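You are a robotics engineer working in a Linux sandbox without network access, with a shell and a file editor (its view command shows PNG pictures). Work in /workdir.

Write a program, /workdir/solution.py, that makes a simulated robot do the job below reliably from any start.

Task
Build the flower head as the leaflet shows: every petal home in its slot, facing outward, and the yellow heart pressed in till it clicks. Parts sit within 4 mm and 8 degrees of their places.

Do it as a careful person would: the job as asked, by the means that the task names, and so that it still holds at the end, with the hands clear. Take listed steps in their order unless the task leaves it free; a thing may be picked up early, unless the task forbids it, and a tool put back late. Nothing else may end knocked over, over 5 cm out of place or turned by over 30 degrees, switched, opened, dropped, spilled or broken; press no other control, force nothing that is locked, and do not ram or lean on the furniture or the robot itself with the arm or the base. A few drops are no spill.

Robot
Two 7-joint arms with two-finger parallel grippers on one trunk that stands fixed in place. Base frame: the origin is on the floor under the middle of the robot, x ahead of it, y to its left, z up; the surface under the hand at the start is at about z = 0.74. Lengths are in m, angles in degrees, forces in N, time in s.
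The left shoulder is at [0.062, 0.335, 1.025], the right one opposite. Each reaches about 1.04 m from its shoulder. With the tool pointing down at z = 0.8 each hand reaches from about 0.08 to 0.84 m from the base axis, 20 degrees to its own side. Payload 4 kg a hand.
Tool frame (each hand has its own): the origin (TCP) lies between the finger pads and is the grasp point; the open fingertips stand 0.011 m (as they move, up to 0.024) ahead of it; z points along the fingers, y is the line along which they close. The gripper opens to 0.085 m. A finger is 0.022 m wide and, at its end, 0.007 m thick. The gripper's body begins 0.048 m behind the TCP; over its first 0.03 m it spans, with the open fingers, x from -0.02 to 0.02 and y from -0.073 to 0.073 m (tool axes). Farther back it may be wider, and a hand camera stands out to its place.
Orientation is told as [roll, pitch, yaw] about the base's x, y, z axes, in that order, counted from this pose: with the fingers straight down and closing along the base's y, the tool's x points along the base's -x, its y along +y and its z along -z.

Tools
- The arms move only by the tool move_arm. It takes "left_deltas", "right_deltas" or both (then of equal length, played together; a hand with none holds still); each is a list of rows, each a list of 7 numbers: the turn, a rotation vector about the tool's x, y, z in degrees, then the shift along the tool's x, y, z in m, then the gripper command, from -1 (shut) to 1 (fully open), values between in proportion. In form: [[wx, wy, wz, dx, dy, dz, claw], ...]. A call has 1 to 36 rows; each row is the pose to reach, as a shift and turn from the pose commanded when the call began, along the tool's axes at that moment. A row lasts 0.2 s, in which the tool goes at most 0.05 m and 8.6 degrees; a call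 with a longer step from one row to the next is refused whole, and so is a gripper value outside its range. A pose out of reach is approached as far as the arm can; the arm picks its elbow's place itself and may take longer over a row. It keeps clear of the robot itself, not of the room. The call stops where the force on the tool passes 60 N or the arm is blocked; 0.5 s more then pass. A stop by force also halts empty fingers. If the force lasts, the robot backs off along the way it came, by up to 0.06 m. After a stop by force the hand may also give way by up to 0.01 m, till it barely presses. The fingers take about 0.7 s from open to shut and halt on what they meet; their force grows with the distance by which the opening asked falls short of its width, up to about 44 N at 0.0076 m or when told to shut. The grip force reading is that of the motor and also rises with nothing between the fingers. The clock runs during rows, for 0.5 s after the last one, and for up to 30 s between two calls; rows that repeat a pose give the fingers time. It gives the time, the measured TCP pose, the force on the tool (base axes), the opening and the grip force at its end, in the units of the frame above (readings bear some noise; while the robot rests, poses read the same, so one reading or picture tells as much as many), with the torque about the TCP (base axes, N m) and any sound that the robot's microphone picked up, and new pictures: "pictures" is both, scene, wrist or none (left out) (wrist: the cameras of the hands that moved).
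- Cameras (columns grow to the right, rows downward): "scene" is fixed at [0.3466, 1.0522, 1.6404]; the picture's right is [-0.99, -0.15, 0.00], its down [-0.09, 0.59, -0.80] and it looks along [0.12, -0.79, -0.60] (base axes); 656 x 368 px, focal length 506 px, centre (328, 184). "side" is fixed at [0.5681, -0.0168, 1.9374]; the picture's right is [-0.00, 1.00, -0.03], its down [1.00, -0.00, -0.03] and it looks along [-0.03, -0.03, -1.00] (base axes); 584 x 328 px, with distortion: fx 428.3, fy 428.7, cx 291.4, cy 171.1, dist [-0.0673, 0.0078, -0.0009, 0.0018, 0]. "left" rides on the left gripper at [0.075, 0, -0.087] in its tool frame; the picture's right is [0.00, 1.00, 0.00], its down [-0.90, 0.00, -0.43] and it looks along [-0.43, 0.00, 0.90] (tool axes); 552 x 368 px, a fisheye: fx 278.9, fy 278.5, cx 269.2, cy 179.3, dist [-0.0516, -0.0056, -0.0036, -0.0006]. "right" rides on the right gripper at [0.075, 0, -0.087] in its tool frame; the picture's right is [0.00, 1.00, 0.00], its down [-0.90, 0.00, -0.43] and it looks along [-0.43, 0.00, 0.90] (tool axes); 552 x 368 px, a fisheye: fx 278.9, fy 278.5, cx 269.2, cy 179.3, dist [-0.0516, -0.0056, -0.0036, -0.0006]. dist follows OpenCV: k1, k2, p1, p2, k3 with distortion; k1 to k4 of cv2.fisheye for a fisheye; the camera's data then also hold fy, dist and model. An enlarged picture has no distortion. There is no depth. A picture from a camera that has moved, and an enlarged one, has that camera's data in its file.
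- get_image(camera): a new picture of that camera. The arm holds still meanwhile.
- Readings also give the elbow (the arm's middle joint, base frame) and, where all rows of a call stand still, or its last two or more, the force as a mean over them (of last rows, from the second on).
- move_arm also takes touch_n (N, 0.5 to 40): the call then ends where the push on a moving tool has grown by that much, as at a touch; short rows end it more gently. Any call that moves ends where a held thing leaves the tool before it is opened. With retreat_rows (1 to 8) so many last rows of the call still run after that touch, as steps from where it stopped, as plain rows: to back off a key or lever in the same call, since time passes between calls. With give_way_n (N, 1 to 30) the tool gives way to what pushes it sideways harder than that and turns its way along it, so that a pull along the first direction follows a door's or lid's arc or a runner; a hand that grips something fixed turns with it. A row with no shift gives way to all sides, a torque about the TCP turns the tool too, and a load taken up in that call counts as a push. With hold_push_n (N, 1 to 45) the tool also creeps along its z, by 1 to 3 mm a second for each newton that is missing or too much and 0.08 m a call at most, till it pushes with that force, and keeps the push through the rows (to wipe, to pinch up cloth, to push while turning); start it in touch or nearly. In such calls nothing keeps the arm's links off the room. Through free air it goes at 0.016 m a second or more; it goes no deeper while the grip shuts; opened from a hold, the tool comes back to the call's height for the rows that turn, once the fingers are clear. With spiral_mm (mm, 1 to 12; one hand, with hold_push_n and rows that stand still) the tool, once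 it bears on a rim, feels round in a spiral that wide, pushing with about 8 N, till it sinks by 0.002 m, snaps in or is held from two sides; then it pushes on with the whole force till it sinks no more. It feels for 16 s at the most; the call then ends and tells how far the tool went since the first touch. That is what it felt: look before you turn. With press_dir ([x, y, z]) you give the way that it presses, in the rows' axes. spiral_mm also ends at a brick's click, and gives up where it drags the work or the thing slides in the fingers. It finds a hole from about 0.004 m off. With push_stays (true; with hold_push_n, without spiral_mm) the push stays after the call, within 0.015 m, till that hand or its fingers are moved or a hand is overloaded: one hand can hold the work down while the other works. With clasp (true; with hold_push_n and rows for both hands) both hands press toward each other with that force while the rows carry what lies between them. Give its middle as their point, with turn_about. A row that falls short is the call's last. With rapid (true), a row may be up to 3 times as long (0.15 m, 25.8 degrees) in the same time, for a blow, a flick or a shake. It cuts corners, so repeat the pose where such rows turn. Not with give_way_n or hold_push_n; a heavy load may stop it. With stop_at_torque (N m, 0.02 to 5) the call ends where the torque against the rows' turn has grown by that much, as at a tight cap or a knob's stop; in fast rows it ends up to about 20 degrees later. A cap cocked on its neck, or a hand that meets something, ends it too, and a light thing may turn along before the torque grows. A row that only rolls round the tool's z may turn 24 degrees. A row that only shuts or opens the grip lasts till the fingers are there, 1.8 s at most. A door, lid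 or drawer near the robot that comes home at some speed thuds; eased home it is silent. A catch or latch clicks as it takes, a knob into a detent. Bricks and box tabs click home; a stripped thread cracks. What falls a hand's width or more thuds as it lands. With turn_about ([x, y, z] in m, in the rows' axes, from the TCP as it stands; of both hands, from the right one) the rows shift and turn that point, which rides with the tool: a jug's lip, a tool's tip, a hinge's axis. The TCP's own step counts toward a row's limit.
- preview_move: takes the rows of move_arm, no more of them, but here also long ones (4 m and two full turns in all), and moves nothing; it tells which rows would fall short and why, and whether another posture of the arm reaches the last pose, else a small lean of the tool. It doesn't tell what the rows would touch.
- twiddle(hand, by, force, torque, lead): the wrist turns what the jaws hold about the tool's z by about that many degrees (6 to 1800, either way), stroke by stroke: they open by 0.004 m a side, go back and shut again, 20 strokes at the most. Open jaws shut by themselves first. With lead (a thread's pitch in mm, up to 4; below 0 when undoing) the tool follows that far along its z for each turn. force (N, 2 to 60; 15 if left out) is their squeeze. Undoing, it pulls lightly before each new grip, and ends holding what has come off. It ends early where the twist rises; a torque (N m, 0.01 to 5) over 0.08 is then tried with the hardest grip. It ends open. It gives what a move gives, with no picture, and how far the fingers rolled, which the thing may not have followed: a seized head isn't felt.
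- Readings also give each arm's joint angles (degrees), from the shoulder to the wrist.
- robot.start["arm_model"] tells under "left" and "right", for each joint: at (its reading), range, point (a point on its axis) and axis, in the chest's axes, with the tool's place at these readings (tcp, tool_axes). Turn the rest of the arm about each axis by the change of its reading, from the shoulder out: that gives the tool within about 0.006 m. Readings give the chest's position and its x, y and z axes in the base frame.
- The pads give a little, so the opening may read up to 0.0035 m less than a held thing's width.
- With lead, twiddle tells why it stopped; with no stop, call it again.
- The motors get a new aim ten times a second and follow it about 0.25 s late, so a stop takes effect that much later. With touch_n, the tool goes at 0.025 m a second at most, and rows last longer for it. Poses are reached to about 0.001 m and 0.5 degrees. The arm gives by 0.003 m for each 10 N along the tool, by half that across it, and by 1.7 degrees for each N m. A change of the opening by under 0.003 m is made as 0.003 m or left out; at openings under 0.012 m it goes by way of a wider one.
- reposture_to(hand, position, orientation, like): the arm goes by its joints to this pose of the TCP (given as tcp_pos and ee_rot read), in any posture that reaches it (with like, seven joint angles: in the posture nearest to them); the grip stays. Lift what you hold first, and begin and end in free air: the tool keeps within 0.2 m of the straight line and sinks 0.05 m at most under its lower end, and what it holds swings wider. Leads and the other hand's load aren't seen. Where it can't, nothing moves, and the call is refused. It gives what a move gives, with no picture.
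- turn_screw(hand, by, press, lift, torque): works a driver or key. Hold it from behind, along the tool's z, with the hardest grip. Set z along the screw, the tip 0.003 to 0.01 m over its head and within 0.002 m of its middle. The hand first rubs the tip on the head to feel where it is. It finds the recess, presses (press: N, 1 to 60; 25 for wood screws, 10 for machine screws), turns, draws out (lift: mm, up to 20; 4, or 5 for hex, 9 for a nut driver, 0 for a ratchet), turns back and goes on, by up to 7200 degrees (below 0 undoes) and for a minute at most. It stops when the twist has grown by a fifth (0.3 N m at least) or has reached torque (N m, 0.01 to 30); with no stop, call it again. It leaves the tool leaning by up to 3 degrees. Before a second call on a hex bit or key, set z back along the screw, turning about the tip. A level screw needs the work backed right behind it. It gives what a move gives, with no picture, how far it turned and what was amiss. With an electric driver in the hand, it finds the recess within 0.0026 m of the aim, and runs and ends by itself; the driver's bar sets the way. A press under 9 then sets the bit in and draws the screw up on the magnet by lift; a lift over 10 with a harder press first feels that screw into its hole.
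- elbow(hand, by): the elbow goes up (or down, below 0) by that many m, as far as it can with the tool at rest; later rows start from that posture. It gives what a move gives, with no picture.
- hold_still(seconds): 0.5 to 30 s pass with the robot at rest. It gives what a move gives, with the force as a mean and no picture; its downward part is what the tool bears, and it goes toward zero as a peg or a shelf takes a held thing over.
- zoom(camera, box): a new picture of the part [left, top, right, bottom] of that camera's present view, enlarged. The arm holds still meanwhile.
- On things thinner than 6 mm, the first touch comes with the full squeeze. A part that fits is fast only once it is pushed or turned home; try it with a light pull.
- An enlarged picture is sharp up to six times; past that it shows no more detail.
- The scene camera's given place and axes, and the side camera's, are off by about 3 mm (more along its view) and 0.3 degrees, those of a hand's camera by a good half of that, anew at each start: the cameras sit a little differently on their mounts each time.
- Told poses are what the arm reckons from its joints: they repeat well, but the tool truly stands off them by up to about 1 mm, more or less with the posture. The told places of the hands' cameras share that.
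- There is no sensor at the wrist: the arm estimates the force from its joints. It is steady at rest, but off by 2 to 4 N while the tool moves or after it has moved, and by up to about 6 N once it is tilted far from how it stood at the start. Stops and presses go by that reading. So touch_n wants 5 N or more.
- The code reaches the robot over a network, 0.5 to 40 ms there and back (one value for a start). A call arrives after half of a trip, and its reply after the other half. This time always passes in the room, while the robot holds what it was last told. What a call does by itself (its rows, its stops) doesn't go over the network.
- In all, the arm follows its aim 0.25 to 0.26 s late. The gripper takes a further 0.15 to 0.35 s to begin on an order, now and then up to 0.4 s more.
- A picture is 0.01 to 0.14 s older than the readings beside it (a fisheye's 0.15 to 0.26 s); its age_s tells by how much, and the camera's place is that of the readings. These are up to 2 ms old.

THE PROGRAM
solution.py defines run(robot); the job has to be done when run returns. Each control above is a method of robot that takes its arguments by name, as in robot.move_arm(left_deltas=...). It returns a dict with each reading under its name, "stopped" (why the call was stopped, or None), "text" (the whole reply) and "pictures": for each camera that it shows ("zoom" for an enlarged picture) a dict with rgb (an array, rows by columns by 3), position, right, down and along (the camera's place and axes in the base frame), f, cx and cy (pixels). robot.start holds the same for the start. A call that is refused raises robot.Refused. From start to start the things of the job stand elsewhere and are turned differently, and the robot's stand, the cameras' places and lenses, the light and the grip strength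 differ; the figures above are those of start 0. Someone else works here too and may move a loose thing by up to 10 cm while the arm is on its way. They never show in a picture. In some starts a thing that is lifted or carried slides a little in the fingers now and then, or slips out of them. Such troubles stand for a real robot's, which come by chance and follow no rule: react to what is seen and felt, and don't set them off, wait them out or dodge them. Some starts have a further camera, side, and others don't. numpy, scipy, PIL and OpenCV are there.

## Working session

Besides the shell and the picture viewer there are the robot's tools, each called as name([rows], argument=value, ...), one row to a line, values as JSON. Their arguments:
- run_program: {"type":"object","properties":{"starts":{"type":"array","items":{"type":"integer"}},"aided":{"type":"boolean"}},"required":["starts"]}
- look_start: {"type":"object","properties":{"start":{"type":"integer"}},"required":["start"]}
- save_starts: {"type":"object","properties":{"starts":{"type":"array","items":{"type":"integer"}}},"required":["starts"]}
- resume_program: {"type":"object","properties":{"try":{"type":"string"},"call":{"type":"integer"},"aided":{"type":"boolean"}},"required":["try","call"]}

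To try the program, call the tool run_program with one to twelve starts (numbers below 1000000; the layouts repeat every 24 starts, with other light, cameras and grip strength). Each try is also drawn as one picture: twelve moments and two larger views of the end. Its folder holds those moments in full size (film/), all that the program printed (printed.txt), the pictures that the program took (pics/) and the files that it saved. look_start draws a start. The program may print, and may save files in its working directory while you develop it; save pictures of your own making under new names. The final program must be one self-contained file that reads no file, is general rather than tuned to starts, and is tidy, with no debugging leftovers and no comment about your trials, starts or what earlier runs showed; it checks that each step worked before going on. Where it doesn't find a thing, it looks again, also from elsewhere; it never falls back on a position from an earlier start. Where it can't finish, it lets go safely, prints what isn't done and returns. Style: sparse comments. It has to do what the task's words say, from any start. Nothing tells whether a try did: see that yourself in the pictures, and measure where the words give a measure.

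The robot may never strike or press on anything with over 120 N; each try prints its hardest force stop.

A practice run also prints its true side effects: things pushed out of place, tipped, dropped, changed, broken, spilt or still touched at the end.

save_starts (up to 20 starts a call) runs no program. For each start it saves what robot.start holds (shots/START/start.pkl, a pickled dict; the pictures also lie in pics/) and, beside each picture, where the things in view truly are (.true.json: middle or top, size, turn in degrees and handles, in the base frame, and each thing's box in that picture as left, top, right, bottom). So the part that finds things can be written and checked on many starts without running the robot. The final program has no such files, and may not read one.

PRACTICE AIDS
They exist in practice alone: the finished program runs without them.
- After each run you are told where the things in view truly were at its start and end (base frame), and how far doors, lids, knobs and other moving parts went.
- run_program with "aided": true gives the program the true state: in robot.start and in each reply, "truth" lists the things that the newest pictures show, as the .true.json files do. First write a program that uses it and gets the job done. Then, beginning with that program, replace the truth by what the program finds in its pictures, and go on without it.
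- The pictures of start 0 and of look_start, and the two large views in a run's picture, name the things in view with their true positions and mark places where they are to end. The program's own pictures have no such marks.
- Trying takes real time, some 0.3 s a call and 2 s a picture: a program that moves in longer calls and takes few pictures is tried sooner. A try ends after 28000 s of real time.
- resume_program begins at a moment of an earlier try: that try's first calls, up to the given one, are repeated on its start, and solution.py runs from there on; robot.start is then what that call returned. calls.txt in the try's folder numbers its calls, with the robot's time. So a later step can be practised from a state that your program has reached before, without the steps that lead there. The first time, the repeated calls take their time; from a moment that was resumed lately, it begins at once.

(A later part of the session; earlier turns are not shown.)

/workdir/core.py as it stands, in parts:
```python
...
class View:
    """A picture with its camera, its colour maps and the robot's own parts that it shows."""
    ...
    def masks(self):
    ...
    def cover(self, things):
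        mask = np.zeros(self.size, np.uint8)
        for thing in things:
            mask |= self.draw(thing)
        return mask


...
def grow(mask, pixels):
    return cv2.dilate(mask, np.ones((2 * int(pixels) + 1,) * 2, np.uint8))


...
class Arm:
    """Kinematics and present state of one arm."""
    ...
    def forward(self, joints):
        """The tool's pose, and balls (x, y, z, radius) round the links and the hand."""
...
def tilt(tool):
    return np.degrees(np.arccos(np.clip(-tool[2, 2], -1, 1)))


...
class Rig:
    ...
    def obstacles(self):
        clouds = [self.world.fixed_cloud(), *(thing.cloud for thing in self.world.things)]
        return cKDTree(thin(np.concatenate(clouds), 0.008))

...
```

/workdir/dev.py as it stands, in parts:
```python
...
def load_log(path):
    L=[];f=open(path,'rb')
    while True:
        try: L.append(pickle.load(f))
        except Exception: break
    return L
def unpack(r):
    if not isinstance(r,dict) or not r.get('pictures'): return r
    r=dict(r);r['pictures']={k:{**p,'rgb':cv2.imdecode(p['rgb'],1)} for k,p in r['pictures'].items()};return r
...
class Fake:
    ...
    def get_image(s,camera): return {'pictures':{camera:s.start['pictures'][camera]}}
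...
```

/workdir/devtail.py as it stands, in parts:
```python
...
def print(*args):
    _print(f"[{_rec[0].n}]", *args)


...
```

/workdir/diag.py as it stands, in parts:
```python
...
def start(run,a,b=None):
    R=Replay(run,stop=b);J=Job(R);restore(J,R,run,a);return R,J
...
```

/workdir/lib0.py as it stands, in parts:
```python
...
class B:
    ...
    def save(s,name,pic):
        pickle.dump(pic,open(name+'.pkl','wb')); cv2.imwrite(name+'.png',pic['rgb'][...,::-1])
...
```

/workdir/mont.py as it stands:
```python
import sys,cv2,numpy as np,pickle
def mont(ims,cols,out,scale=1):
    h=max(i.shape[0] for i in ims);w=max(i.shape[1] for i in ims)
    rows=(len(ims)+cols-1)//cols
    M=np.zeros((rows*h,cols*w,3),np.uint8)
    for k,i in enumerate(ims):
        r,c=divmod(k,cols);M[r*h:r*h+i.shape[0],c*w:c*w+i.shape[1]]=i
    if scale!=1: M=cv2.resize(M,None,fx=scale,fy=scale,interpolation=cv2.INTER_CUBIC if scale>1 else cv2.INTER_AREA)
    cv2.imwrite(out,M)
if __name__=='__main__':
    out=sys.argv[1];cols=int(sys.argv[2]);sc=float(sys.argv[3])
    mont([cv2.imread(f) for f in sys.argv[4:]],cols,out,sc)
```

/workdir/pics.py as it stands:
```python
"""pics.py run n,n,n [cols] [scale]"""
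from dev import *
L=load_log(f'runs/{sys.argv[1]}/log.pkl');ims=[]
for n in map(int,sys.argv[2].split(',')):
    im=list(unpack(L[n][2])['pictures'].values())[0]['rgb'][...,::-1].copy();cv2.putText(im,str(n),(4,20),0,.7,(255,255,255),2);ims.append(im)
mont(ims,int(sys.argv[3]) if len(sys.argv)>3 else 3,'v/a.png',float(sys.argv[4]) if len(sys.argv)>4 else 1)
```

View /workdir/runs/026_start50/film.png

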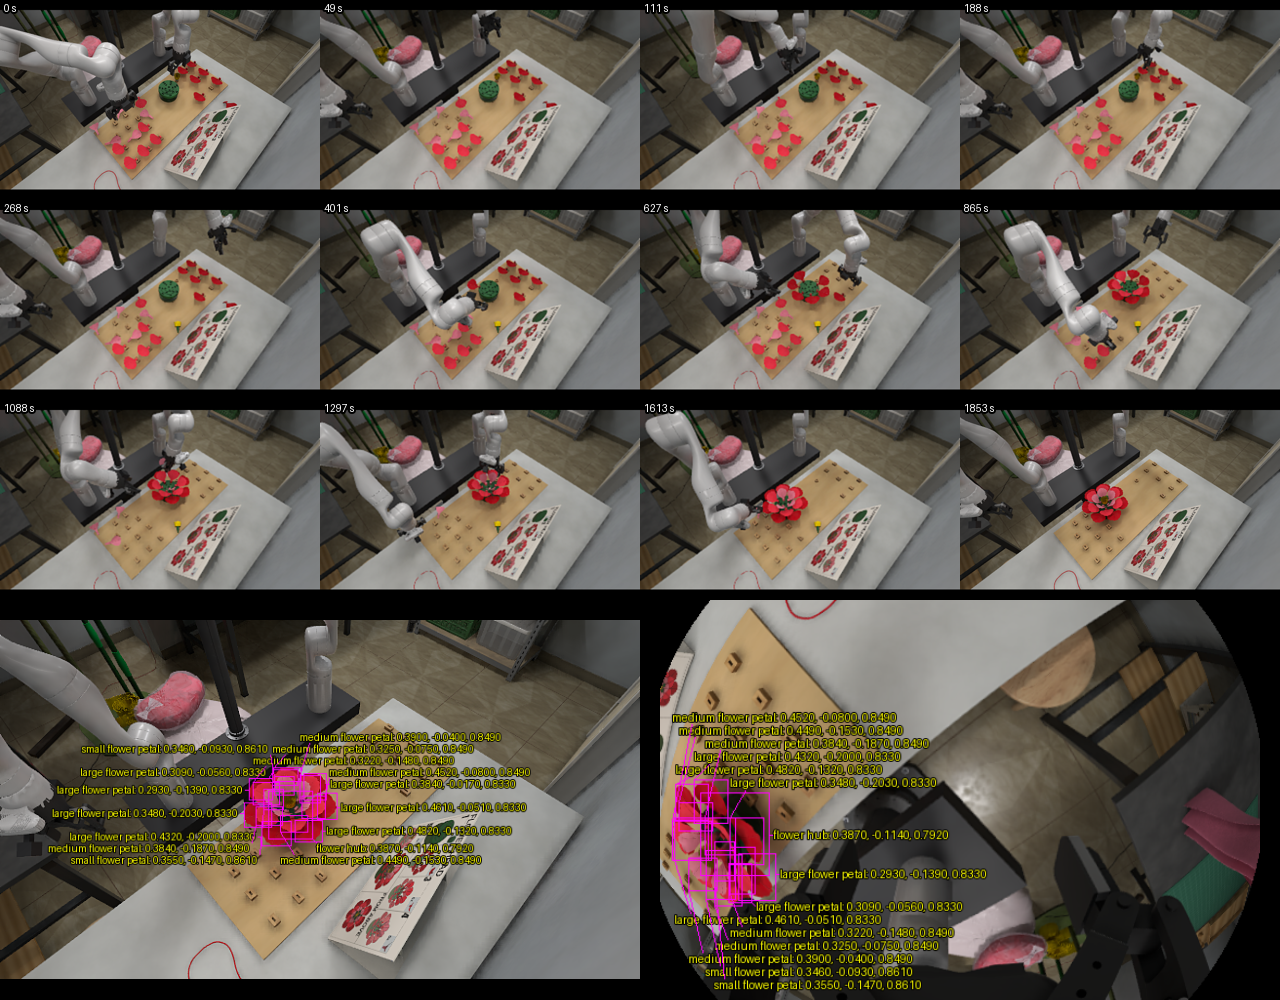

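```bash
cd /workdir; cat > t32.py <<'EOF'
from diag import *
run,a=sys.argv[1],int(sys.argv[2])
R,J=start(run,a)
L=R.log;name,kw,r=L[a];h=kw['hand'];arm=next(x for x in J.arms if x.name==h)
prev=next(L[m][2] for m in range(a-1,0,-1) if isinstance(L[m][2],dict) and 'time_s' in L[m][2])
q0=np.array(prev[h+'_joint angles']);q1=np.array(r[h+'_joint angles'])
print(q0,'\n',np.round(kw['like'],1),'\n',q1,r['time_s']-prev['time_s']);print(r['text'][-600:])
ob=J.obstacles()
for q in np.linspace(q0,q1,21):
    T,b=arm.forward(q);room=ob.query(b[:,:3])[0]-b[:,3]
    print((T[:3,3]*1000).round(),round(tilt(T)),'room',round(room.min()*1000),room.argmin())
EOF
python3 t32.py 026_start50 667
cat > solution.py <<'EOF'
def run(robot):
    robot.get_image(camera="scene")
EOF
```

```text
[ 45.6 -22.3  71.6 103.1  21.1  84.9 -17.6] 
 [  51.4   43.9  -41.9  111.4  132.7   45.2 -130.6] 
 [  50.3   46.2  -44.2  110.3  132.9   47.  -128.7] 8.600000000000136
.5, -3.2, 0.4]
left_torque: [0.29, 0.55, -0.39]
left_grip_width: 0.0852
left_gripper_force: 0.0
left_joint angles: [50.3, 46.2, -44.2, 110.3, 132.9, 47.0, -128.7]
left_elbow: [0.258, 0.103, 1.3191]
right_tcp_pos: [0.2504, -0.5597, 1.0797]
right_ee_rot: [0.0, 0.3, 140.2]
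right_ft_force: [1.1, 1.4, 1.2]
right_torque: [-0.24, -0.09, -0.13]
right_grip_width: 0.0852
right_gripper_force: 0.1
right_joint angles: [45.1, -22.7, 70.4, 103.5, 21.5, 84.6, -18.0]
right_elbow: [-0.044, -0.4481, 1.4151]
chest position: [-0.0001, -0.0001, 1.0248]
chest axes: [[1.0, 0.0, 0.0], [0.0, 1.0, 0.0], [0.0, 0.0, 1.0]]
[ 236.  563. 1076.] 0 room 314 11
[ 259.  571. 1089.] 10 room 324 11
[ 287.  574. 1106.] 19 room 335 11
[ 319.  572. 1125.] 28 room 347 11
[ 356.  561. 1144.] 36 room 360 11
[ 396.  541. 1163.] 44 room 372 11
[ 437.  511. 1178.] 52 room 366 12
[ 478.  472. 1189.] 58 room 348 12
[ 516.  423. 1195.] 63 room 324 12
[ 549.  365. 1194.] 68 room 298 12
[ 576.  300. 1186.] 71 room 270 11
[ 594.  229. 1170.] 73 room 228 11
[ 602.  155. 1149.] 73 room 206 11
[ 599.   79. 1121.] 73 room 177 12
[ 583.    5. 1090.] 71 room 146 12
[ 554.  -67. 1056.] 69 room 129 12
[ 514. -133. 1022.] 67 room 117 12
[ 462. -193.  990.] 64 room 122 12
[ 401. -245.  961.] 61 room 133 12
[ 333. -287.  939.] 59 room 132 12
[ 259. -320.  924.] 58 room 124 11
```

resume_program(try="026_start50", call=666)

```text
start 50: the program ran to its end; ended at 1423 s after 1 calls; force stops 0; side effects: none; picture: runs/029_start50/film.png
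truly, at the start (base frame, m): flower hub middle [0.402, 0.077, 0.792], turned 55.0 degrees; large flower petal middle [0.347, 0.381, 0.774], turned -90.0 degrees; large flower petal middle [0.46, 0.381, 0.774], turned -90.0 degrees; large flower petal middle [0.573, 0.381, 0.774], turned -90.0 degrees; large flower petal middle [0.347, 0.287, 0.774], turned -90.0 degrees; large flower petal middle [0.46, 0.287, 0.774], turned -90.0 degrees; large flower petal middle [0.744, 0.291, 0.744], turned -8.0 degrees; large flower petal middle [0.573, 0.193, 0.774], turned -90.0 degrees; medium flower petal middle [0.485, -0.21, 0.783], turned -90.0 degrees; medium flower petal middle [0.311, -0.098, 0.747], turned -22.0 degrees; medium flower petal middle [0.485, -0.388, 0.783], turned -90.0 degrees; medium flower petal middle [0.585, -0.21, 0.783], turned -90.0 degrees; medium flower petal middle [0.585, -0.299, 0.783], turned -90.0 degrees; medium flower petal middle [0.585, -0.388, 0.783], turned -90.0 degrees; small flower petal middle [0.419, -0.134, 0.751], turned -163.0 degrees; small flower petal middle [0.278, -0.241, 0.747], turned 131.0 degrees
truly, at the end (base frame, m): flower hub middle [0.402, 0.078, 0.792], turned 54.0 degrees; large flower petal middle [0.495, 0.104, 0.833], turned 16.0 degrees; large flower petal middle [0.407, -0.019, 0.833], turned -87.0 degrees; large flower petal middle [0.306, 0.094, 0.833], turned 170.0 degrees; large flower petal middle [0.481, 0.021, 0.833], turned -36.0 degrees; large flower petal middle [0.439, 0.167, 0.833], turned 67.0 degrees; large flower petal middle [0.329, 0.013, 0.833], turned -138.0 degrees; large flower petal middle [0.355, 0.163, 0.833], turned 119.0 degrees; medium flower petal middle [0.432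, 0.011, 0.849], turned -66.0 degrees; medium flower petal middle [0.475, 0.071, 0.849], turned -6.0 degrees; medium flower petal middle [0.359, 0.018, 0.849], turned -126.0 degrees; medium flower petal middle [0.329, 0.085, 0.849], turned 174.0 degrees; medium flower petal middle [0.371, 0.144, 0.849], turned 114.0 degrees; medium flower petal middle [0.445, 0.137, 0.849], turned 54.0 degrees; small flower petal middle [0.356, 0.076, 0.861], turned -180.0 degrees; small flower petal middle [0.278, -0.241, 0.747], turned 131.0 degrees
```

resume_program(try="026_start50", call=667)

```text
start 50: the program ran to its end; ended at 1433 s after 1 calls; force stops 0; side effects: none; picture: runs/030_start50/film.png
truly, at the start (base frame, m): flower hub middle [0.402, 0.077, 0.792], turned 55.0 degrees; large flower petal middle [0.347, 0.381, 0.774], turned -90.0 degrees; large flower petal middle [0.46, 0.381, 0.774], turned -90.0 degrees; large flower petal middle [0.573, 0.381, 0.774], turned -90.0 degrees; large flower petal middle [0.347, 0.287, 0.774], turned -90.0 degrees; large flower petal middle [0.46, 0.287, 0.774], turned -90.0 degrees; large flower petal middle [0.744, 0.291, 0.744], turned -8.0 degrees; large flower petal middle [0.573, 0.193, 0.774], turned -90.0 degrees; medium flower petal middle [0.485, -0.21, 0.783], turned -90.0 degrees; medium flower petal middle [0.311, -0.098, 0.747], turned -22.0 degrees; medium flower petal middle [0.485, -0.388, 0.783], turned -90.0 degrees; medium flower petal middle [0.585, -0.21, 0.783], turned -90.0 degrees; medium flower petal middle [0.585, -0.299, 0.783], turned -90.0 degrees; medium flower petal middle [0.585, -0.388, 0.783], turned -90.0 degrees; small flower petal middle [0.419,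 -0.134, 0.751], turned -163.0 degrees; small flower petal middle [0.278, -0.241, 0.747], turned 131.0 degrees
truly, at the end (base frame, m): flower hub middle [0.402, 0.078, 0.792], turned 54.0 degrees; large flower petal middle [0.495, 0.104, 0.833], turned 16.0 degrees; large flower petal middle [0.407, -0.019, 0.833], turned -87.0 degrees; large flower petal middle [0.306, 0.094, 0.833], turned 170.0 degrees; large flower petal middle [0.481, 0.021, 0.833], turned -36.0 degrees; large flower petal middle [0.439, 0.167, 0.833], turned 67.0 degrees; large flower petal middle [0.329, 0.013, 0.833], turned -138.0 degrees; large flower petal middle [0.355, 0.163, 0.833], turned 119.0 degrees; medium flower petal middle [0.432, 0.011, 0.849], turned -66.0 degrees; medium flower petal middle [0.475, 0.071, 0.849], turned -6.0 degrees; medium flower petal middle [0.359, 0.018, 0.849], turned -126.0 degrees; medium flower petal middle [0.329, 0.085, 0.849], turned 174.0 degrees; medium flower petal middle [0.371, 0.144, 0.849], turned 114.0 degrees; medium flower petal middle [0.445, 0.137, 0.849], turned 54.0 degrees; small flower petal middle [0.356, 0.076, 0.861], turned -180.0 degrees; small flower petal middle [0.278, -0.241, 0.747], turned 131.0 degrees
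```

```bash
cd /workdir; python3 t32.py 026_start50 678 | grep -v "_\|chest"
```

```text
[  53.4   39.6  -39.2   97.4  112.8   34.9 -107.8] 
 [   5.    20.   -36.    95.7    2.6   64.3 -112.4] 
 [   5.9   20.7  -34.8   94.9    2.6   64.2 -111.9] 6.2999999999999545
: [1.3, -0.6, -1.7]
[ 280. -361.  997.] 57 room 194 11
[ 318. -338.  997.] 56 room 190 11
[ 352. -313.  995.] 54 room 189 11
[ 383. -285.  994.] 52 room 188 11
[ 409. -255.  991.] 49 room 171 12
[ 432. -225.  989.] 47 room 153 12
[ 450. -193.  985.] 44 room 137 12
[ 465. -162.  982.] 42 room 118 12
[ 475. -132.  979.] 39 room 102 12
[ 482. -102.  976.] 36 room 86 11
[484. -74. 973.] 32 room 70 11
[484. -48. 970.] 29 room 60 11
[481. -24. 969.] 25 room 50 11
[475.  -3. 968.] 22 room 39 11
[467.  15. 968.] 18 room 34 11
[458.  30. 969.] 14 room 33 11
[447.  42. 971.] 11 room 37 11
[436.  52. 975.] 7 room 45 11
[425.  58. 981.] 5 room 55 11
[414.  61. 989.] 7 room 65 11
[404.  62. 998.] 10 room 77 11
```

resume_program(try="026_start50", call=677)

```text
start 50: the program ran to its end; ended at 1447 s after 1 calls; force stops 0; side effects: head small is still touched; picture: runs/031_start50/film.png
truly, at the start (base frame, m): flower hub middle [0.402, 0.077, 0.792], turned 55.0 degrees; large flower petal middle [0.347, 0.381, 0.774], turned -90.0 degrees; large flower petal middle [0.46, 0.381, 0.774], turned -90.0 degrees; large flower petal middle [0.573, 0.381, 0.774], turned -90.0 degrees; large flower petal middle [0.347, 0.287, 0.774], turned -90.0 degrees; large flower petal middle [0.46, 0.287, 0.774], turned -90.0 degrees; large flower petal middle [0.744, 0.291, 0.744], turned -8.0 degrees; large flower petal middle [0.573, 0.193, 0.774], turned -90.0 degrees; medium flower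 petal middle [0.485, -0.21, 0.783], turned -90.0 degrees; medium flower petal middle [0.311, -0.098, 0.747], turned -22.0 degrees; medium flower petal middle [0.485, -0.388, 0.783], turned -90.0 degrees; medium flower petal middle [0.585, -0.21, 0.783], turned -90.0 degrees; medium flower petal middle [0.585, -0.299, 0.783], turned -90.0 degrees; medium flower petal middle [0.585, -0.388, 0.783], turned -90.0 degrees; small flower petal middle [0.419, -0.134, 0.751], turned -163.0 degrees; small flower petal middle [0.278, -0.241, 0.747], turned 131.0 degrees
truly, at the end (base frame, m): flower hub middle [0.402, 0.078, 0.792], turned 54.0 degrees; large flower petal middle [0.495, 0.104, 0.833], turned 16.0 degrees; large flower petal middle [0.407, -0.019, 0.833], turned -87.0 degrees; large flower petal middle [0.306, 0.094, 0.833], turned 170.0 degrees; large flower petal middle [0.481, 0.021, 0.833], turned -36.0 degrees; large flower petal middle [0.439, 0.167, 0.833], turned 67.0 degrees; large flower petal middle [0.329, 0.013, 0.833], turned -138.0 degrees; large flower petal middle [0.355, 0.163, 0.833], turned 119.0 degrees; medium flower petal middle [0.432, 0.011, 0.849], turned -66.0 degrees; medium flower petal middle [0.475, 0.071, 0.849], turned -6.0 degrees; medium flower petal middle [0.359, 0.018, 0.849], turned -126.0 degrees; medium flower petal middle [0.329, 0.085, 0.849], turned 174.0 degrees; medium flower petal middle [0.371, 0.144, 0.849], turned 114.0 degrees; medium flower petal middle [0.445, 0.137, 0.849], turned 54.0 degrees; small flower petal middle [0.356, 0.076, 0.861], turned -180.0 degrees; small flower petal middle [0.278, -0.241, 0.747], turned 131.0 degrees
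```

```bash
cd /workdir; python3 pics.py 026_start50 680,681,684,687,690 3 1; sed -n '677,692p' runs/026_start50/calls.txt
```

```text
677 1444.8 s move_arm
678 1451.1 s reposture_to
679 1452.0 s move_arm
680 1452.1 s zoom
681 1452.3 s get_image
682 1459.9 s reposture_to
683 1460.9 s move_arm
684 1460.9 s get_image
685 1463.7 s reposture_to
686 1464.6 s move_arm
687 1464.7 s get_image
688 1468.3 s reposture_to
689 1469.3 s move_arm
690 1469.3 s get_image
691 1480.2 s reposture_to
692 1481.2 s move_arm
```

View /workdir/v/a.png

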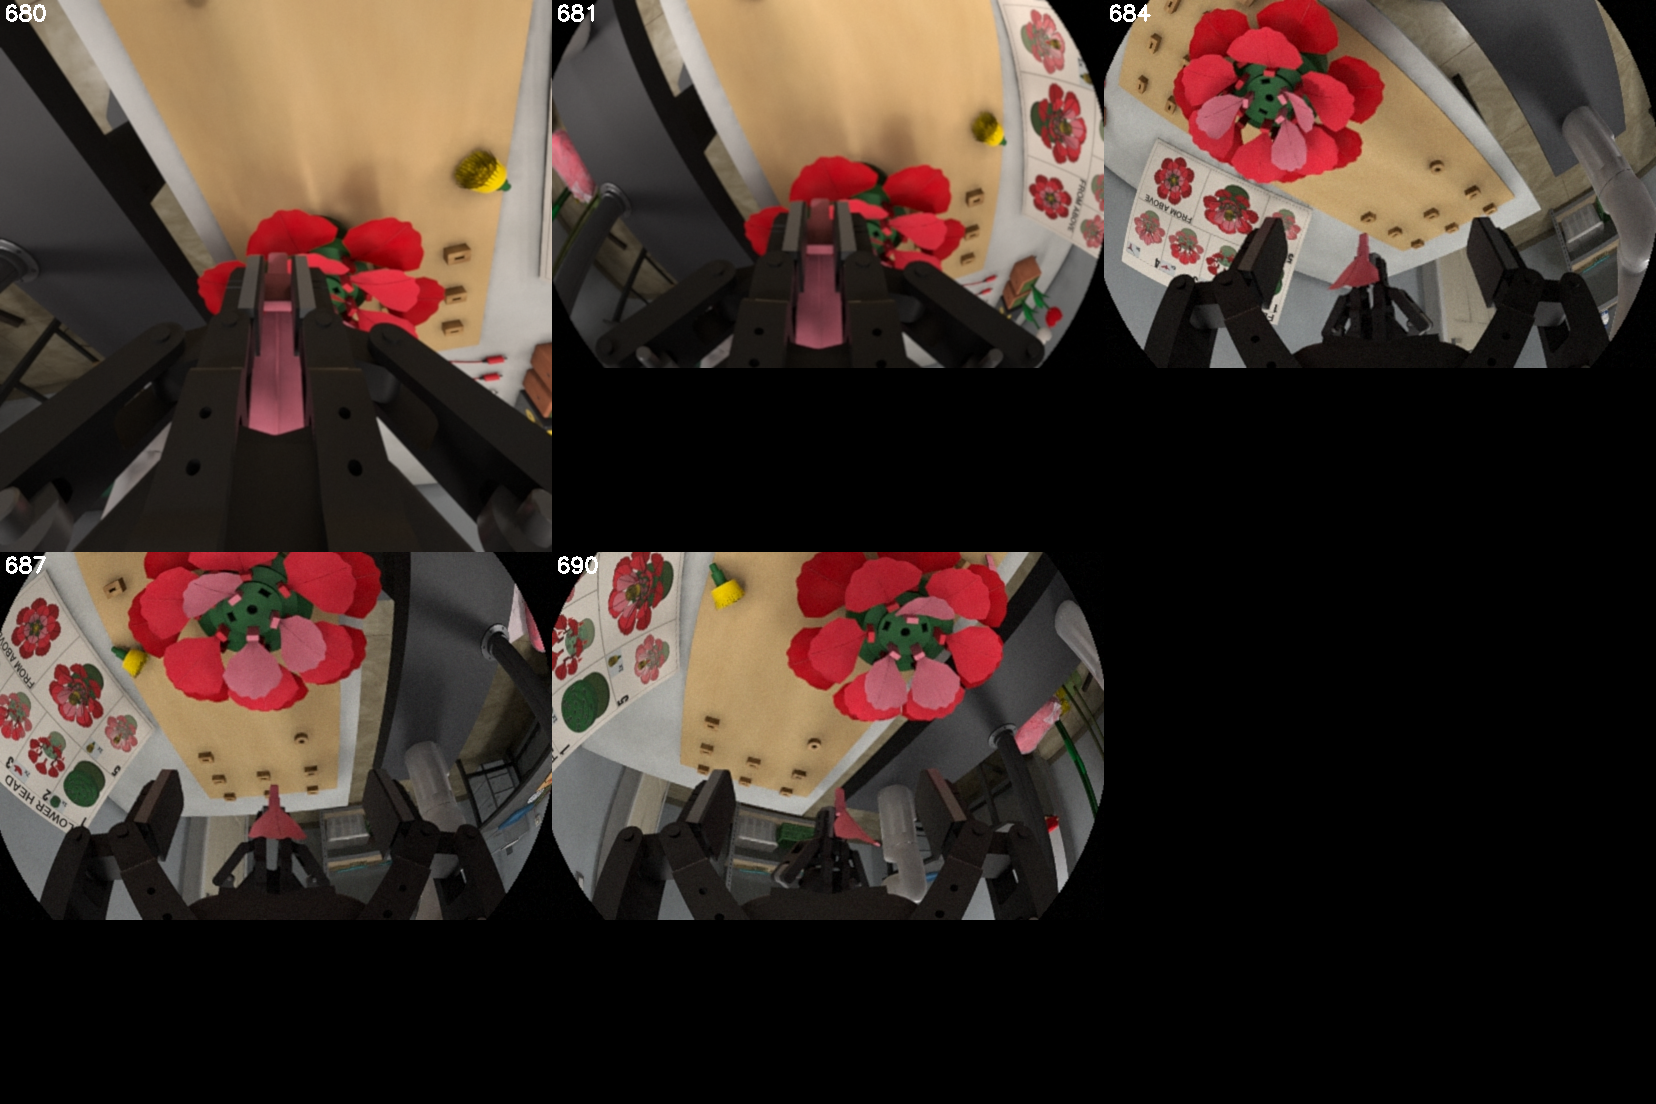

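resume_program(try="026_start50", call=678)

```text
start 50: the program ran to its end; ended at 1454 s after 1 calls; force stops 0; side effects: head small is still touched; picture: runs/032_start50/film.png
truly, at the start (base frame, m): flower hub middle [0.402, 0.077, 0.792], turned 55.0 degrees; large flower petal middle [0.347, 0.381, 0.774], turned -90.0 degrees; large flower petal middle [0.46, 0.381, 0.774], turned -90.0 degrees; large flower petal middle [0.573, 0.381, 0.774], turned -90.0 degrees; large flower petal middle [0.347, 0.287, 0.774], turned -90.0 degrees; large flower petal middle [0.46, 0.287, 0.774], turned -90.0 degrees; large flower petal middle [0.744, 0.291, 0.744], turned -8.0 degrees; large flower petal middle [0.573, 0.193, 0.774], turned -90.0 degrees; medium flower petal middle [0.485, -0.21, 0.783], turned -90.0 degrees; medium flower petal middle [0.311, -0.098, 0.747], turned -22.0 degrees; medium flower petal middle [0.485, -0.388, 0.783], turned -90.0 degrees; medium flower petal middle [0.585, -0.21, 0.783], turned -90.0 degrees; medium flower petal middle [0.585, -0.299, 0.783], turned -90.0 degrees; medium flower petal middle [0.585, -0.388, 0.783], turned -90.0 degrees; small flower petal middle [0.419, -0.134, 0.751], turned -163.0 degrees; small flower petal middle [0.278, -0.241, 0.747], turned 131.0 degrees
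truly, at the end (base frame, m): flower hub middle [0.402, 0.078, 0.792], turned 54.0 degrees; large flower petal middle [0.495, 0.104, 0.833], turned 16.0 degrees; large flower petal middle [0.407, -0.019, 0.833], turned -87.0 degrees; large flower petal middle [0.306, 0.094, 0.833], turned 170.0 degrees; large flower petal middle [0.481, 0.021, 0.833], turned -36.0 degrees; large flower petal middle [0.439, 0.167, 0.833], turned 67.0 degrees; large flower petal middle [0.329, 0.013, 0.833], turned -138.0 degrees; large flower petal middle [0.355, 0.163, 0.833], turned 119.0 degrees; medium flower petal middle [0.432, 0.011, 0.849], turned -66.0 degrees; medium flower petal middle [0.475, 0.071, 0.849], turned -6.0 degrees; medium flower petal middle [0.359, 0.018, 0.849], turned -126.0 degrees; medium flower petal middle [0.329, 0.085, 0.849], turned 174.0 degrees; medium flower petal middle [0.371, 0.144, 0.849], turned 114.0 degrees; medium flower petal middle [0.445, 0.137, 0.849], turned 54.0 degrees; small flower petal middle [0.356, 0.076, 0.861], turned -180.0 degrees; small flower petal middle [0.278, -0.241, 0.747], turned 131.0 degrees
```

resume_program(try="026_start50", call=680)

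```text
start 50: the program ran to its end; ended at 1455 s after 1 calls; force stops 0; side effects: head small is still touched; picture: runs/033_start50/film.png
truly, at the start (base frame, m): flower hub middle [0.402, 0.077, 0.792], turned 55.0 degrees; large flower petal middle [0.347, 0.381, 0.774], turned -90.0 degrees; large flower petal middle [0.46, 0.381, 0.774], turned -90.0 degrees; large flower petal middle [0.573, 0.381, 0.774], turned -90.0 degrees; large flower petal middle [0.347, 0.287, 0.774], turned -90.0 degrees; large flower petal middle [0.46, 0.287, 0.774], turned -90.0 degrees; large flower petal middle [0.744, 0.291, 0.744], turned -8.0 degrees; large flower petal middle [0.573, 0.193, 0.774], turned -90.0 degrees; medium flower petal middle [0.485, -0.21, 0.783], turned -90.0 degrees; medium flower petal middle [0.311, -0.098, 0.747], turned -22.0 degrees; medium flower petal middle [0.485, -0.388, 0.783], turned -90.0 degrees; medium flower petal middle [0.585, -0.21, 0.783], turned -90.0 degrees; medium flower petal middle [0.585, -0.299, 0.783], turned -90.0 degrees; medium flower petal middle [0.585, -0.388, 0.783], turned -90.0 degrees; small flower petal middle [0.419, -0.134, 0.751], turned -163.0 degrees; small flower petal middle [0.278, -0.241, 0.747], turned 131.0 degrees
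truly, at the end (base frame, m): flower hub middle [0.402, 0.078, 0.792], turned 54.0 degrees; large flower petal middle [0.495, 0.104, 0.833], turned 16.0 degrees; large flower petal middle [0.407, -0.019, 0.833], turned -87.0 degrees; large flower petal middle [0.306, 0.094, 0.833], turned 170.0 degrees; large flower petal middle [0.481, 0.021, 0.833], turned -36.0 degrees; large flower petal middle [0.439, 0.167, 0.833], turned 67.0 degrees; large flower petal middle [0.329, 0.013, 0.833], turned -138.0 degrees; large flower petal middle [0.355, 0.163, 0.833], turned 119.0 degrees; medium flower petal middle [0.432, 0.011, 0.849], turned -66.0 degrees; medium flower petal middle [0.475, 0.071, 0.849], turned -6.0 degrees; medium flower petal middle [0.359, 0.018, 0.849], turned -126.0 degrees; medium flower petal middle [0.329, 0.085, 0.849], turned 174.0 degrees; medium flower petal middle [0.371, 0.144, 0.849], turned 114.0 degrees; medium flower petal middle [0.445, 0.137, 0.849], turned 54.0 degrees; small flower petal middle [0.356, 0.076, 0.861], turned -180.0 degrees; small flower petal middle [0.278, -0.241, 0.747], turned 131.0 degrees
```

```bash
cd /workdir; ls runs/033_start50/pics runs/033_start50/film | head -30; python3 - <<'EOF'
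import cv2,glob,numpy as np
from dev import *
f=sorted(glob.glob('runs/033_start50/pics/*.png'));print(f[-4:])
L=load_log('runs/026_start50/log.pkl')
print([(n,l[0]) for n,l in enumerate(L) if isinstance(l[2],str)])
ims=[cv2.imread(x) for x in f[-2:]]+[list(unpack(L[n][2])['pictures'].values())[0]['rgb'][...,::-1].copy() for n in (670,664,661,658,655)if L[n][2].get('pictures')]
mont(ims,3,'v/a.png',1)
EOF
```

```text
runs/033_start50/film:
00_1445s.png
01_1445s.png
02_1445s.png
03_1455s.png
04_1455s.png
05_1455s.png
06_1455s.png
07_1455s.png
08_1455s.png
09_1455s.png
10_1455s.png
11_1455s.png

runs/033_start50/pics:
738_zoom.json
738_zoom.png
739_scene.json
739_scene.png
['runs/033_start50/pics/738_zoom.png', 'runs/033_start50/pics/739_scene.png']
[]
```

View /workdir/v/a.png

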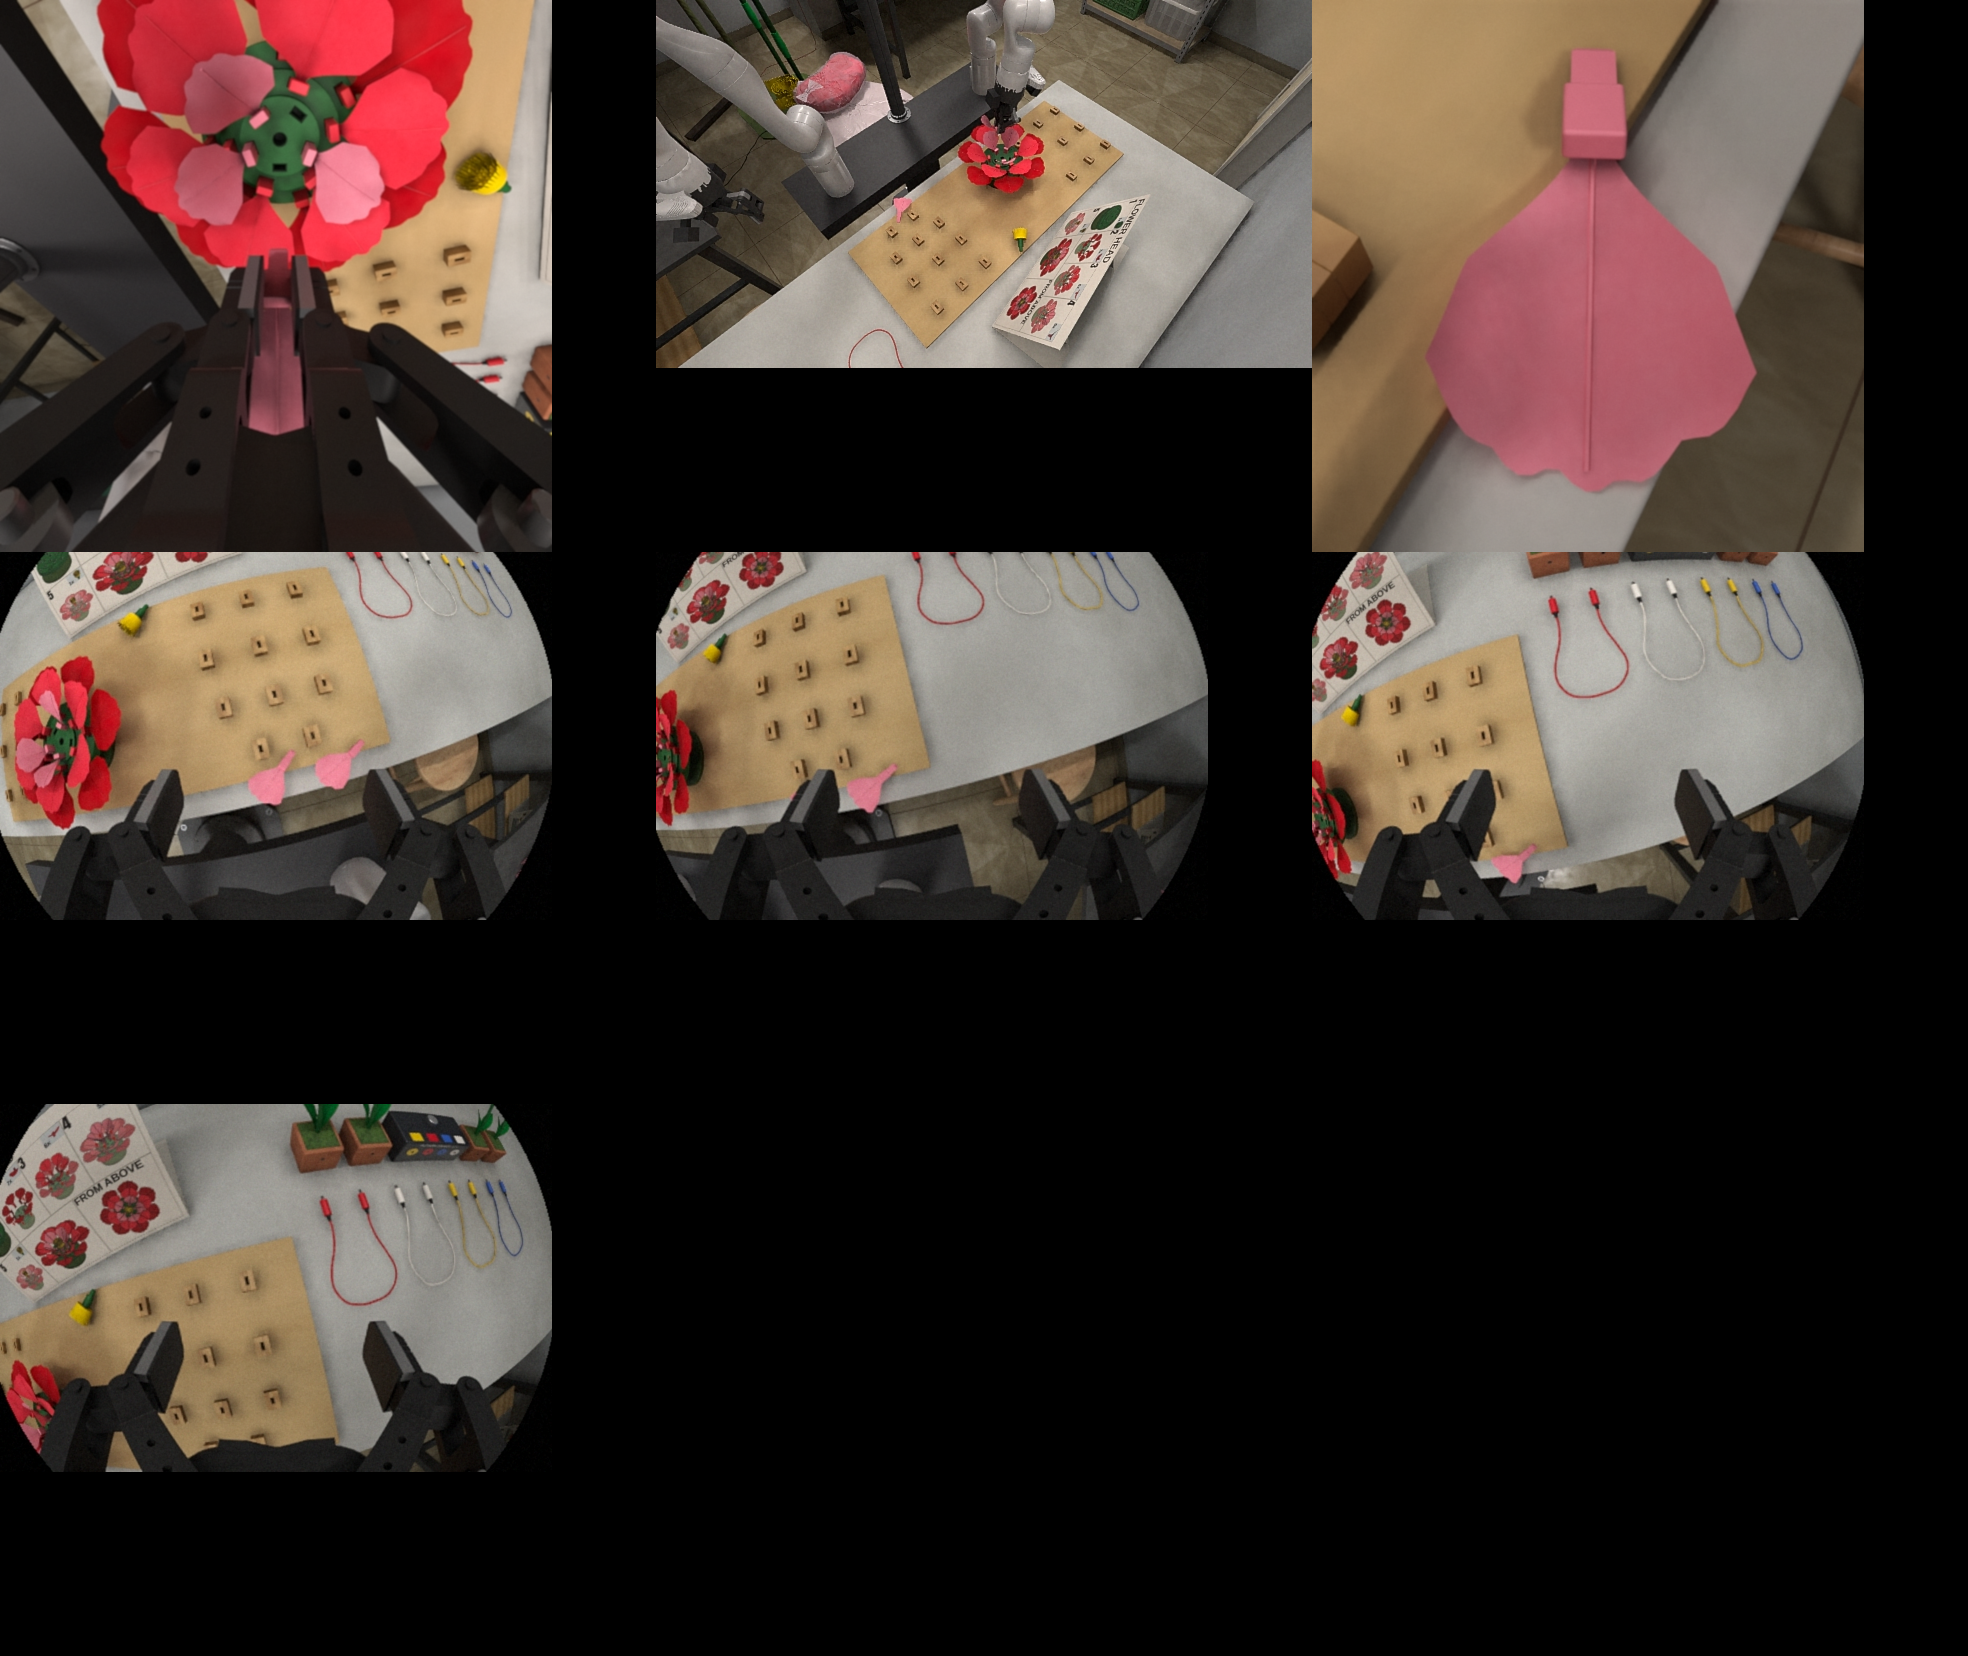

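```bash
cd /workdir; sed -n '663,681p' runs/026_start50/calls.txt | paste - <(sed -n '663,681p' runs/033_start50/calls.txt); wc -l runs/033_start50/calls.txt; ls runs/026_start50/film; python3 - <<'EOF'
from dev import *
L=load_log('runs/026_start50/log.pkl')
for n in range(664,681):
    r=L[n][2];print(n,r.get('time_s'),r.get('heard'),r.get('stopped'))
print(L[667][2]['text'][:300])
EOF
```

```text
663 1398.5 s move_arm	663 1398.5 s move_arm
664 1398.5 s get_image	664 1398.5 s get_image
665 1421.6 s reposture_to	665 1421.6 s reposture_to
666 1422.6 s move_arm	666 1422.6 s move_arm
667 1431.2 s reposture_to	667 1431.2 s reposture_to
668 1432.4 s move_arm	668 1432.4 s move_arm
669 1433.9 s move_arm	669 1433.9 s move_arm
670 1434.0 s zoom	670 1434.0 s zoom
671 1435.7 s move_arm	671 1435.7 s move_arm
672 1436.7 s move_arm	672 1436.7 s move_arm
673 1439.0 s move_arm	673 1439.0 s move_arm
674 1440.5 s move_arm	674 1440.5 s move_arm
675 1441.5 s move_arm	675 1441.5 s move_arm
676 1443.6 s move_arm	676 1443.6 s move_arm
677 1444.8 s move_arm	677 1447.2 s move_arm
678 1451.1 s reposture_to	678 1454.2 s reposture_to
679 1452.0 s move_arm	679 1455.1 s move_arm
680 1452.1 s zoom	680 1455.2 s zoom
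681 1452.3 s get_image	681 1455.2 s get_image
681 runs/033_start50/calls.txt
00_0s.png
01_49s.png
02_111s.png
03_188s.png
04_268s.png
05_401s.png
06_627s.png
07_865s.png
08_1088s.png
09_1297s.png
10_1613s.png
11_1853s.png
664 None None None
665 1421.6 None None
666 1422.6 None None
667 1431.2 None None
668 1432.4 None None
669 1433.9 None None
670 None None None
671 1435.7 None None
672 1436.7 None None
673 1439.0 None None
674 1440.5 None None
675 1441.5 None None
676 1443.6 None None
677 1444.8 None None
678 1451.1 None None
679 1452.0 None None
680 None None None
time_s: 1431.2
left_tcp_pos: [0.2575, -0.3134, 0.9297]
left_ee_rot: [4.5, 57.8, 122.6]
left_ft_force: [5.5, -3.2, 0.4]
left_torque: [0.29, 0.55, -0.39]
left_grip_width: 0.0852
left_gripper_force: 0.0
left_joint angles: [50.3, 46.2, -44.2, 110.3, 132.9, 47.0, -128.7]
left_elbow: [0.258, 0.103, 1.3191
```

```bash
cd /workdir; cat > t33.py <<'EOF'
from dev import *
rows=[]
for run in sys.argv[1:]:
    L=load_log(f'runs/{run}/log.pkl');st=unpack(L[0][2]);arms={h:Arm(h,st) for h in('left','right')};prev=st;pn=0
    for n,(name,kw,r) in enumerate(L):
        if name=='reposture_to':
            h=kw['hand'];a=arms[h];q0=np.array(prev[h+'_joint angles']);ok=isinstance(r,dict);q1=np.array(r[h+'_joint angles'] if ok else kw['like'])
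            P=np.array([a.forward(q)[0][:3,3] for q in np.linspace(q0,q1,25)])
            d=P[-1]-P[0];t=np.clip((P-P[0])@d/max(d@d,1e-9),0,1);dev_=norm(P-P[0]-t[:,None]*d,axis=1).max();sink=min(P[0,2],P[-1,2])-P[:,2].min()
            rows.append((np.abs(q1-q0).max(),norm(np.diff(P,axis=0),axis=1).sum(),dev_,sink,r['time_s']-prev['time_s'] if ok else -1,n-pn,int(run[9:]),n))
        if isinstance(r,dict) and 'time_s' in r: prev=r;pn=n
R=np.array(rows);np.save('v/repo.npy',R)
print(len(R),'refused',(R[:,4]<0).sum())
for lo,hi in ((0,.05),(.05,.1),(.1,.15),(.15,.2),(.2,.25),(.25,.3),(.3,1)):
    m=(R[:,2]>=lo)&(R[:,2]<hi);ok=m&(R[:,4]>0)&(R[:,5]==1)&(R[:,0]>50)
    print(lo,hi,m.sum(),'refused',(m&(R[:,4]<0)).sum(),'deg/s pct',np.percentile(R[ok,0]/(R[ok,4]-0.5),[10,50,90,100]).round(0) if ok.any() else '')
for lo,hi in ((-1,.01),(.01,.03),(.03,.05),(.05,.08),(.08,1)):
    m=(R[:,3]>=lo)&(R[:,3]<hi)&(R[:,2]<0.2);ok=m&(R[:,4]>0)&(R[:,5]==1)&(R[:,0]>50)
    print('sink',lo,hi,m.sum(),'refused',(m&(R[:,4]<0)).sum(),np.percentile(R[ok,0]/(R[ok,4]-0.5),[10,50,90,100]).round(0) if ok.any() else '')
import matplotlib;matplotlib.use('agg');import matplotlib.pyplot as plt
ok=(R[:,4]>0)&(R[:,5]==1);bad=(R[:,2]>0.2)|(R[:,3]>0.05)
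plt.figure(figsize=(12,7));plt.scatter(R[ok&~bad,0],R[ok&~bad,4],s=4);plt.scatter(R[ok&bad,0],R[ok&bad,4],s=8,c='r');plt.ylim(0,20);plt.savefig('v/a.png')
EOF
python3 t33.py $(ls runs | grep '^02[136]')
```

```text
2553 refused 34
0 0.05 1778 refused 16 deg/s pct [18. 19. 20. 22.]
0.05 0.1 459 refused 13 deg/s pct [17. 19. 21. 22.]
0.1 0.15 204 refused 2 deg/s pct [19. 19. 22. 22.]
0.15 0.2 72 refused 1 deg/s pct [19. 19. 21. 22.]
0.2 0.25 27 refused 2 deg/s pct [19. 19. 19. 19.]
0.25 0.3 10 refused 0 deg/s pct [17. 19. 20. 21.]
0.3 1 3 refused 0 deg/s pct [12. 14. 17. 18.]
sink -1 0.01 2095 refused 14 [18. 19. 21. 22.]
sink 0.01 0.03 266 refused 7 [18. 19. 21. 22.]
sink 0.03 0.05 89 refused 6 [17. 19. 22. 22.]
sink 0.05 0.08 39 refused 4 [15. 18. 21. 22.]
sink 0.08 1 24 refused 1 [19. 20. 20. 20.]Traceback (most recent call last):
  File "/workdir/t33.py", line 20, in <module>
    import matplotlib;matplotlib.use('agg');import matplotlib.pyplot as plt
    ^^^^^^^^^^^^^^^^^
ModuleNotFoundError: No module named 'matplotlib'
```

```bash
cd /workdir; cat > t34.py <<'EOF'
from diag import *
for run in sys.argv[1:]:
    L=load_log(f'runs/{run}/log.pkl');S=[(n,pickle.loads(d)) for n,d in load_log(f'runs/{run}/states.pkl')]
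    n,s=S[-1];w=s['world'];out=[]
    for m in range(n,n-12,-1):
        if L[m][0]=='zoom':
            h=L[m][1]['camera'];arm=next(a for a in s['arms'] if a.name==h)
            v=View(unpack(L[m][2])['pictures']['zoom'],arm.mount);break
    rgb=cv2.GaussianBlur(v.picture['rgb'].astype(np.float32),(0,0),1.0)
    r,g,b=cv2.split(rgb);ratio=(g+b)/(2*r+1)
    for k in (0,1,2):
        area=cv2.erode(v.cover([t for t in w.seated.values() if t.kind==k])&(1-grow(v.cover([t for t in w.seated.values() if t.kind>k]),3)),np.ones((7,7)))&v.masks['petal']
        out.append(np.percentile(ratio[area>0],[5,50,95]).round(2))
    print(run,*out)
EOF
python3 t34.py $(ls runs | grep '^02[136]' | grep -v start35)
```

```text
021_start0 [0.06 0.11 0.15] [0.19 0.25 0.32] [0.46 0.56 0.64]
021_start11 [0.09 0.15 0.19] [0.23 0.33 0.38] [0.59 0.66 0.71]
021_start32 [0.06 0.12 0.16] [0.2  0.24 0.27] [0.51 0.56 0.59]
021_start34 [0.08 0.14 0.19] [0.22 0.29 0.34] [0.59 0.64 0.68]
021_start6 [0.06 0.12 0.16] [0.19 0.24 0.27] [0.51 0.56 0.6 ]
023_start25 [0.08 0.13 0.17] [0.2  0.26 0.34] [0.52 0.58 0.65]
023_start26 [0.08 0.14 0.18] [0.2  0.29 0.35] [0.55 0.6  0.65]
023_start27 [0.1  0.15 0.19] [0.23 0.31 0.36] [0.58 0.65 0.7 ]
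023_start28 [0.06 0.13 0.17] [0.2  0.25 0.28] [0.55 0.6  0.64]
023_start29 [0.07 0.13 0.17] [0.22 0.3  0.4 ] [0.5  0.6  0.71]
023_start31 [0.09 0.14 0.18] [0.22 0.28 0.33] [0.58 0.63 0.67]
026_start24 [0.07 0.13 0.17] [0.21 0.27 0.31] [0.51 0.6  0.66]
026_start30 [0.08 0.15 0.19] [0.23 0.34 0.39] [0.55 0.64 0.72]
026_start33 [0.07 0.13 0.17] [0.21 0.28 0.36] [0.54 0.61 0.66]
026_start49 [0.05 0.11 0.15] [0.17 0.23 0.25] [0.49 0.53 0.57]
026_start50 [0.06 0.12 0.16] [0.18 0.24 0.26] [0.51 0.55 0.59]
026_start52 [0.03 0.13 0.17] [0.19 0.25 0.27] [0.53 0.58 0.61]
026_start56 [0.05 0.13 0.16] [0.21 0.26 0.31] [0.51 0.58 0.64]
```

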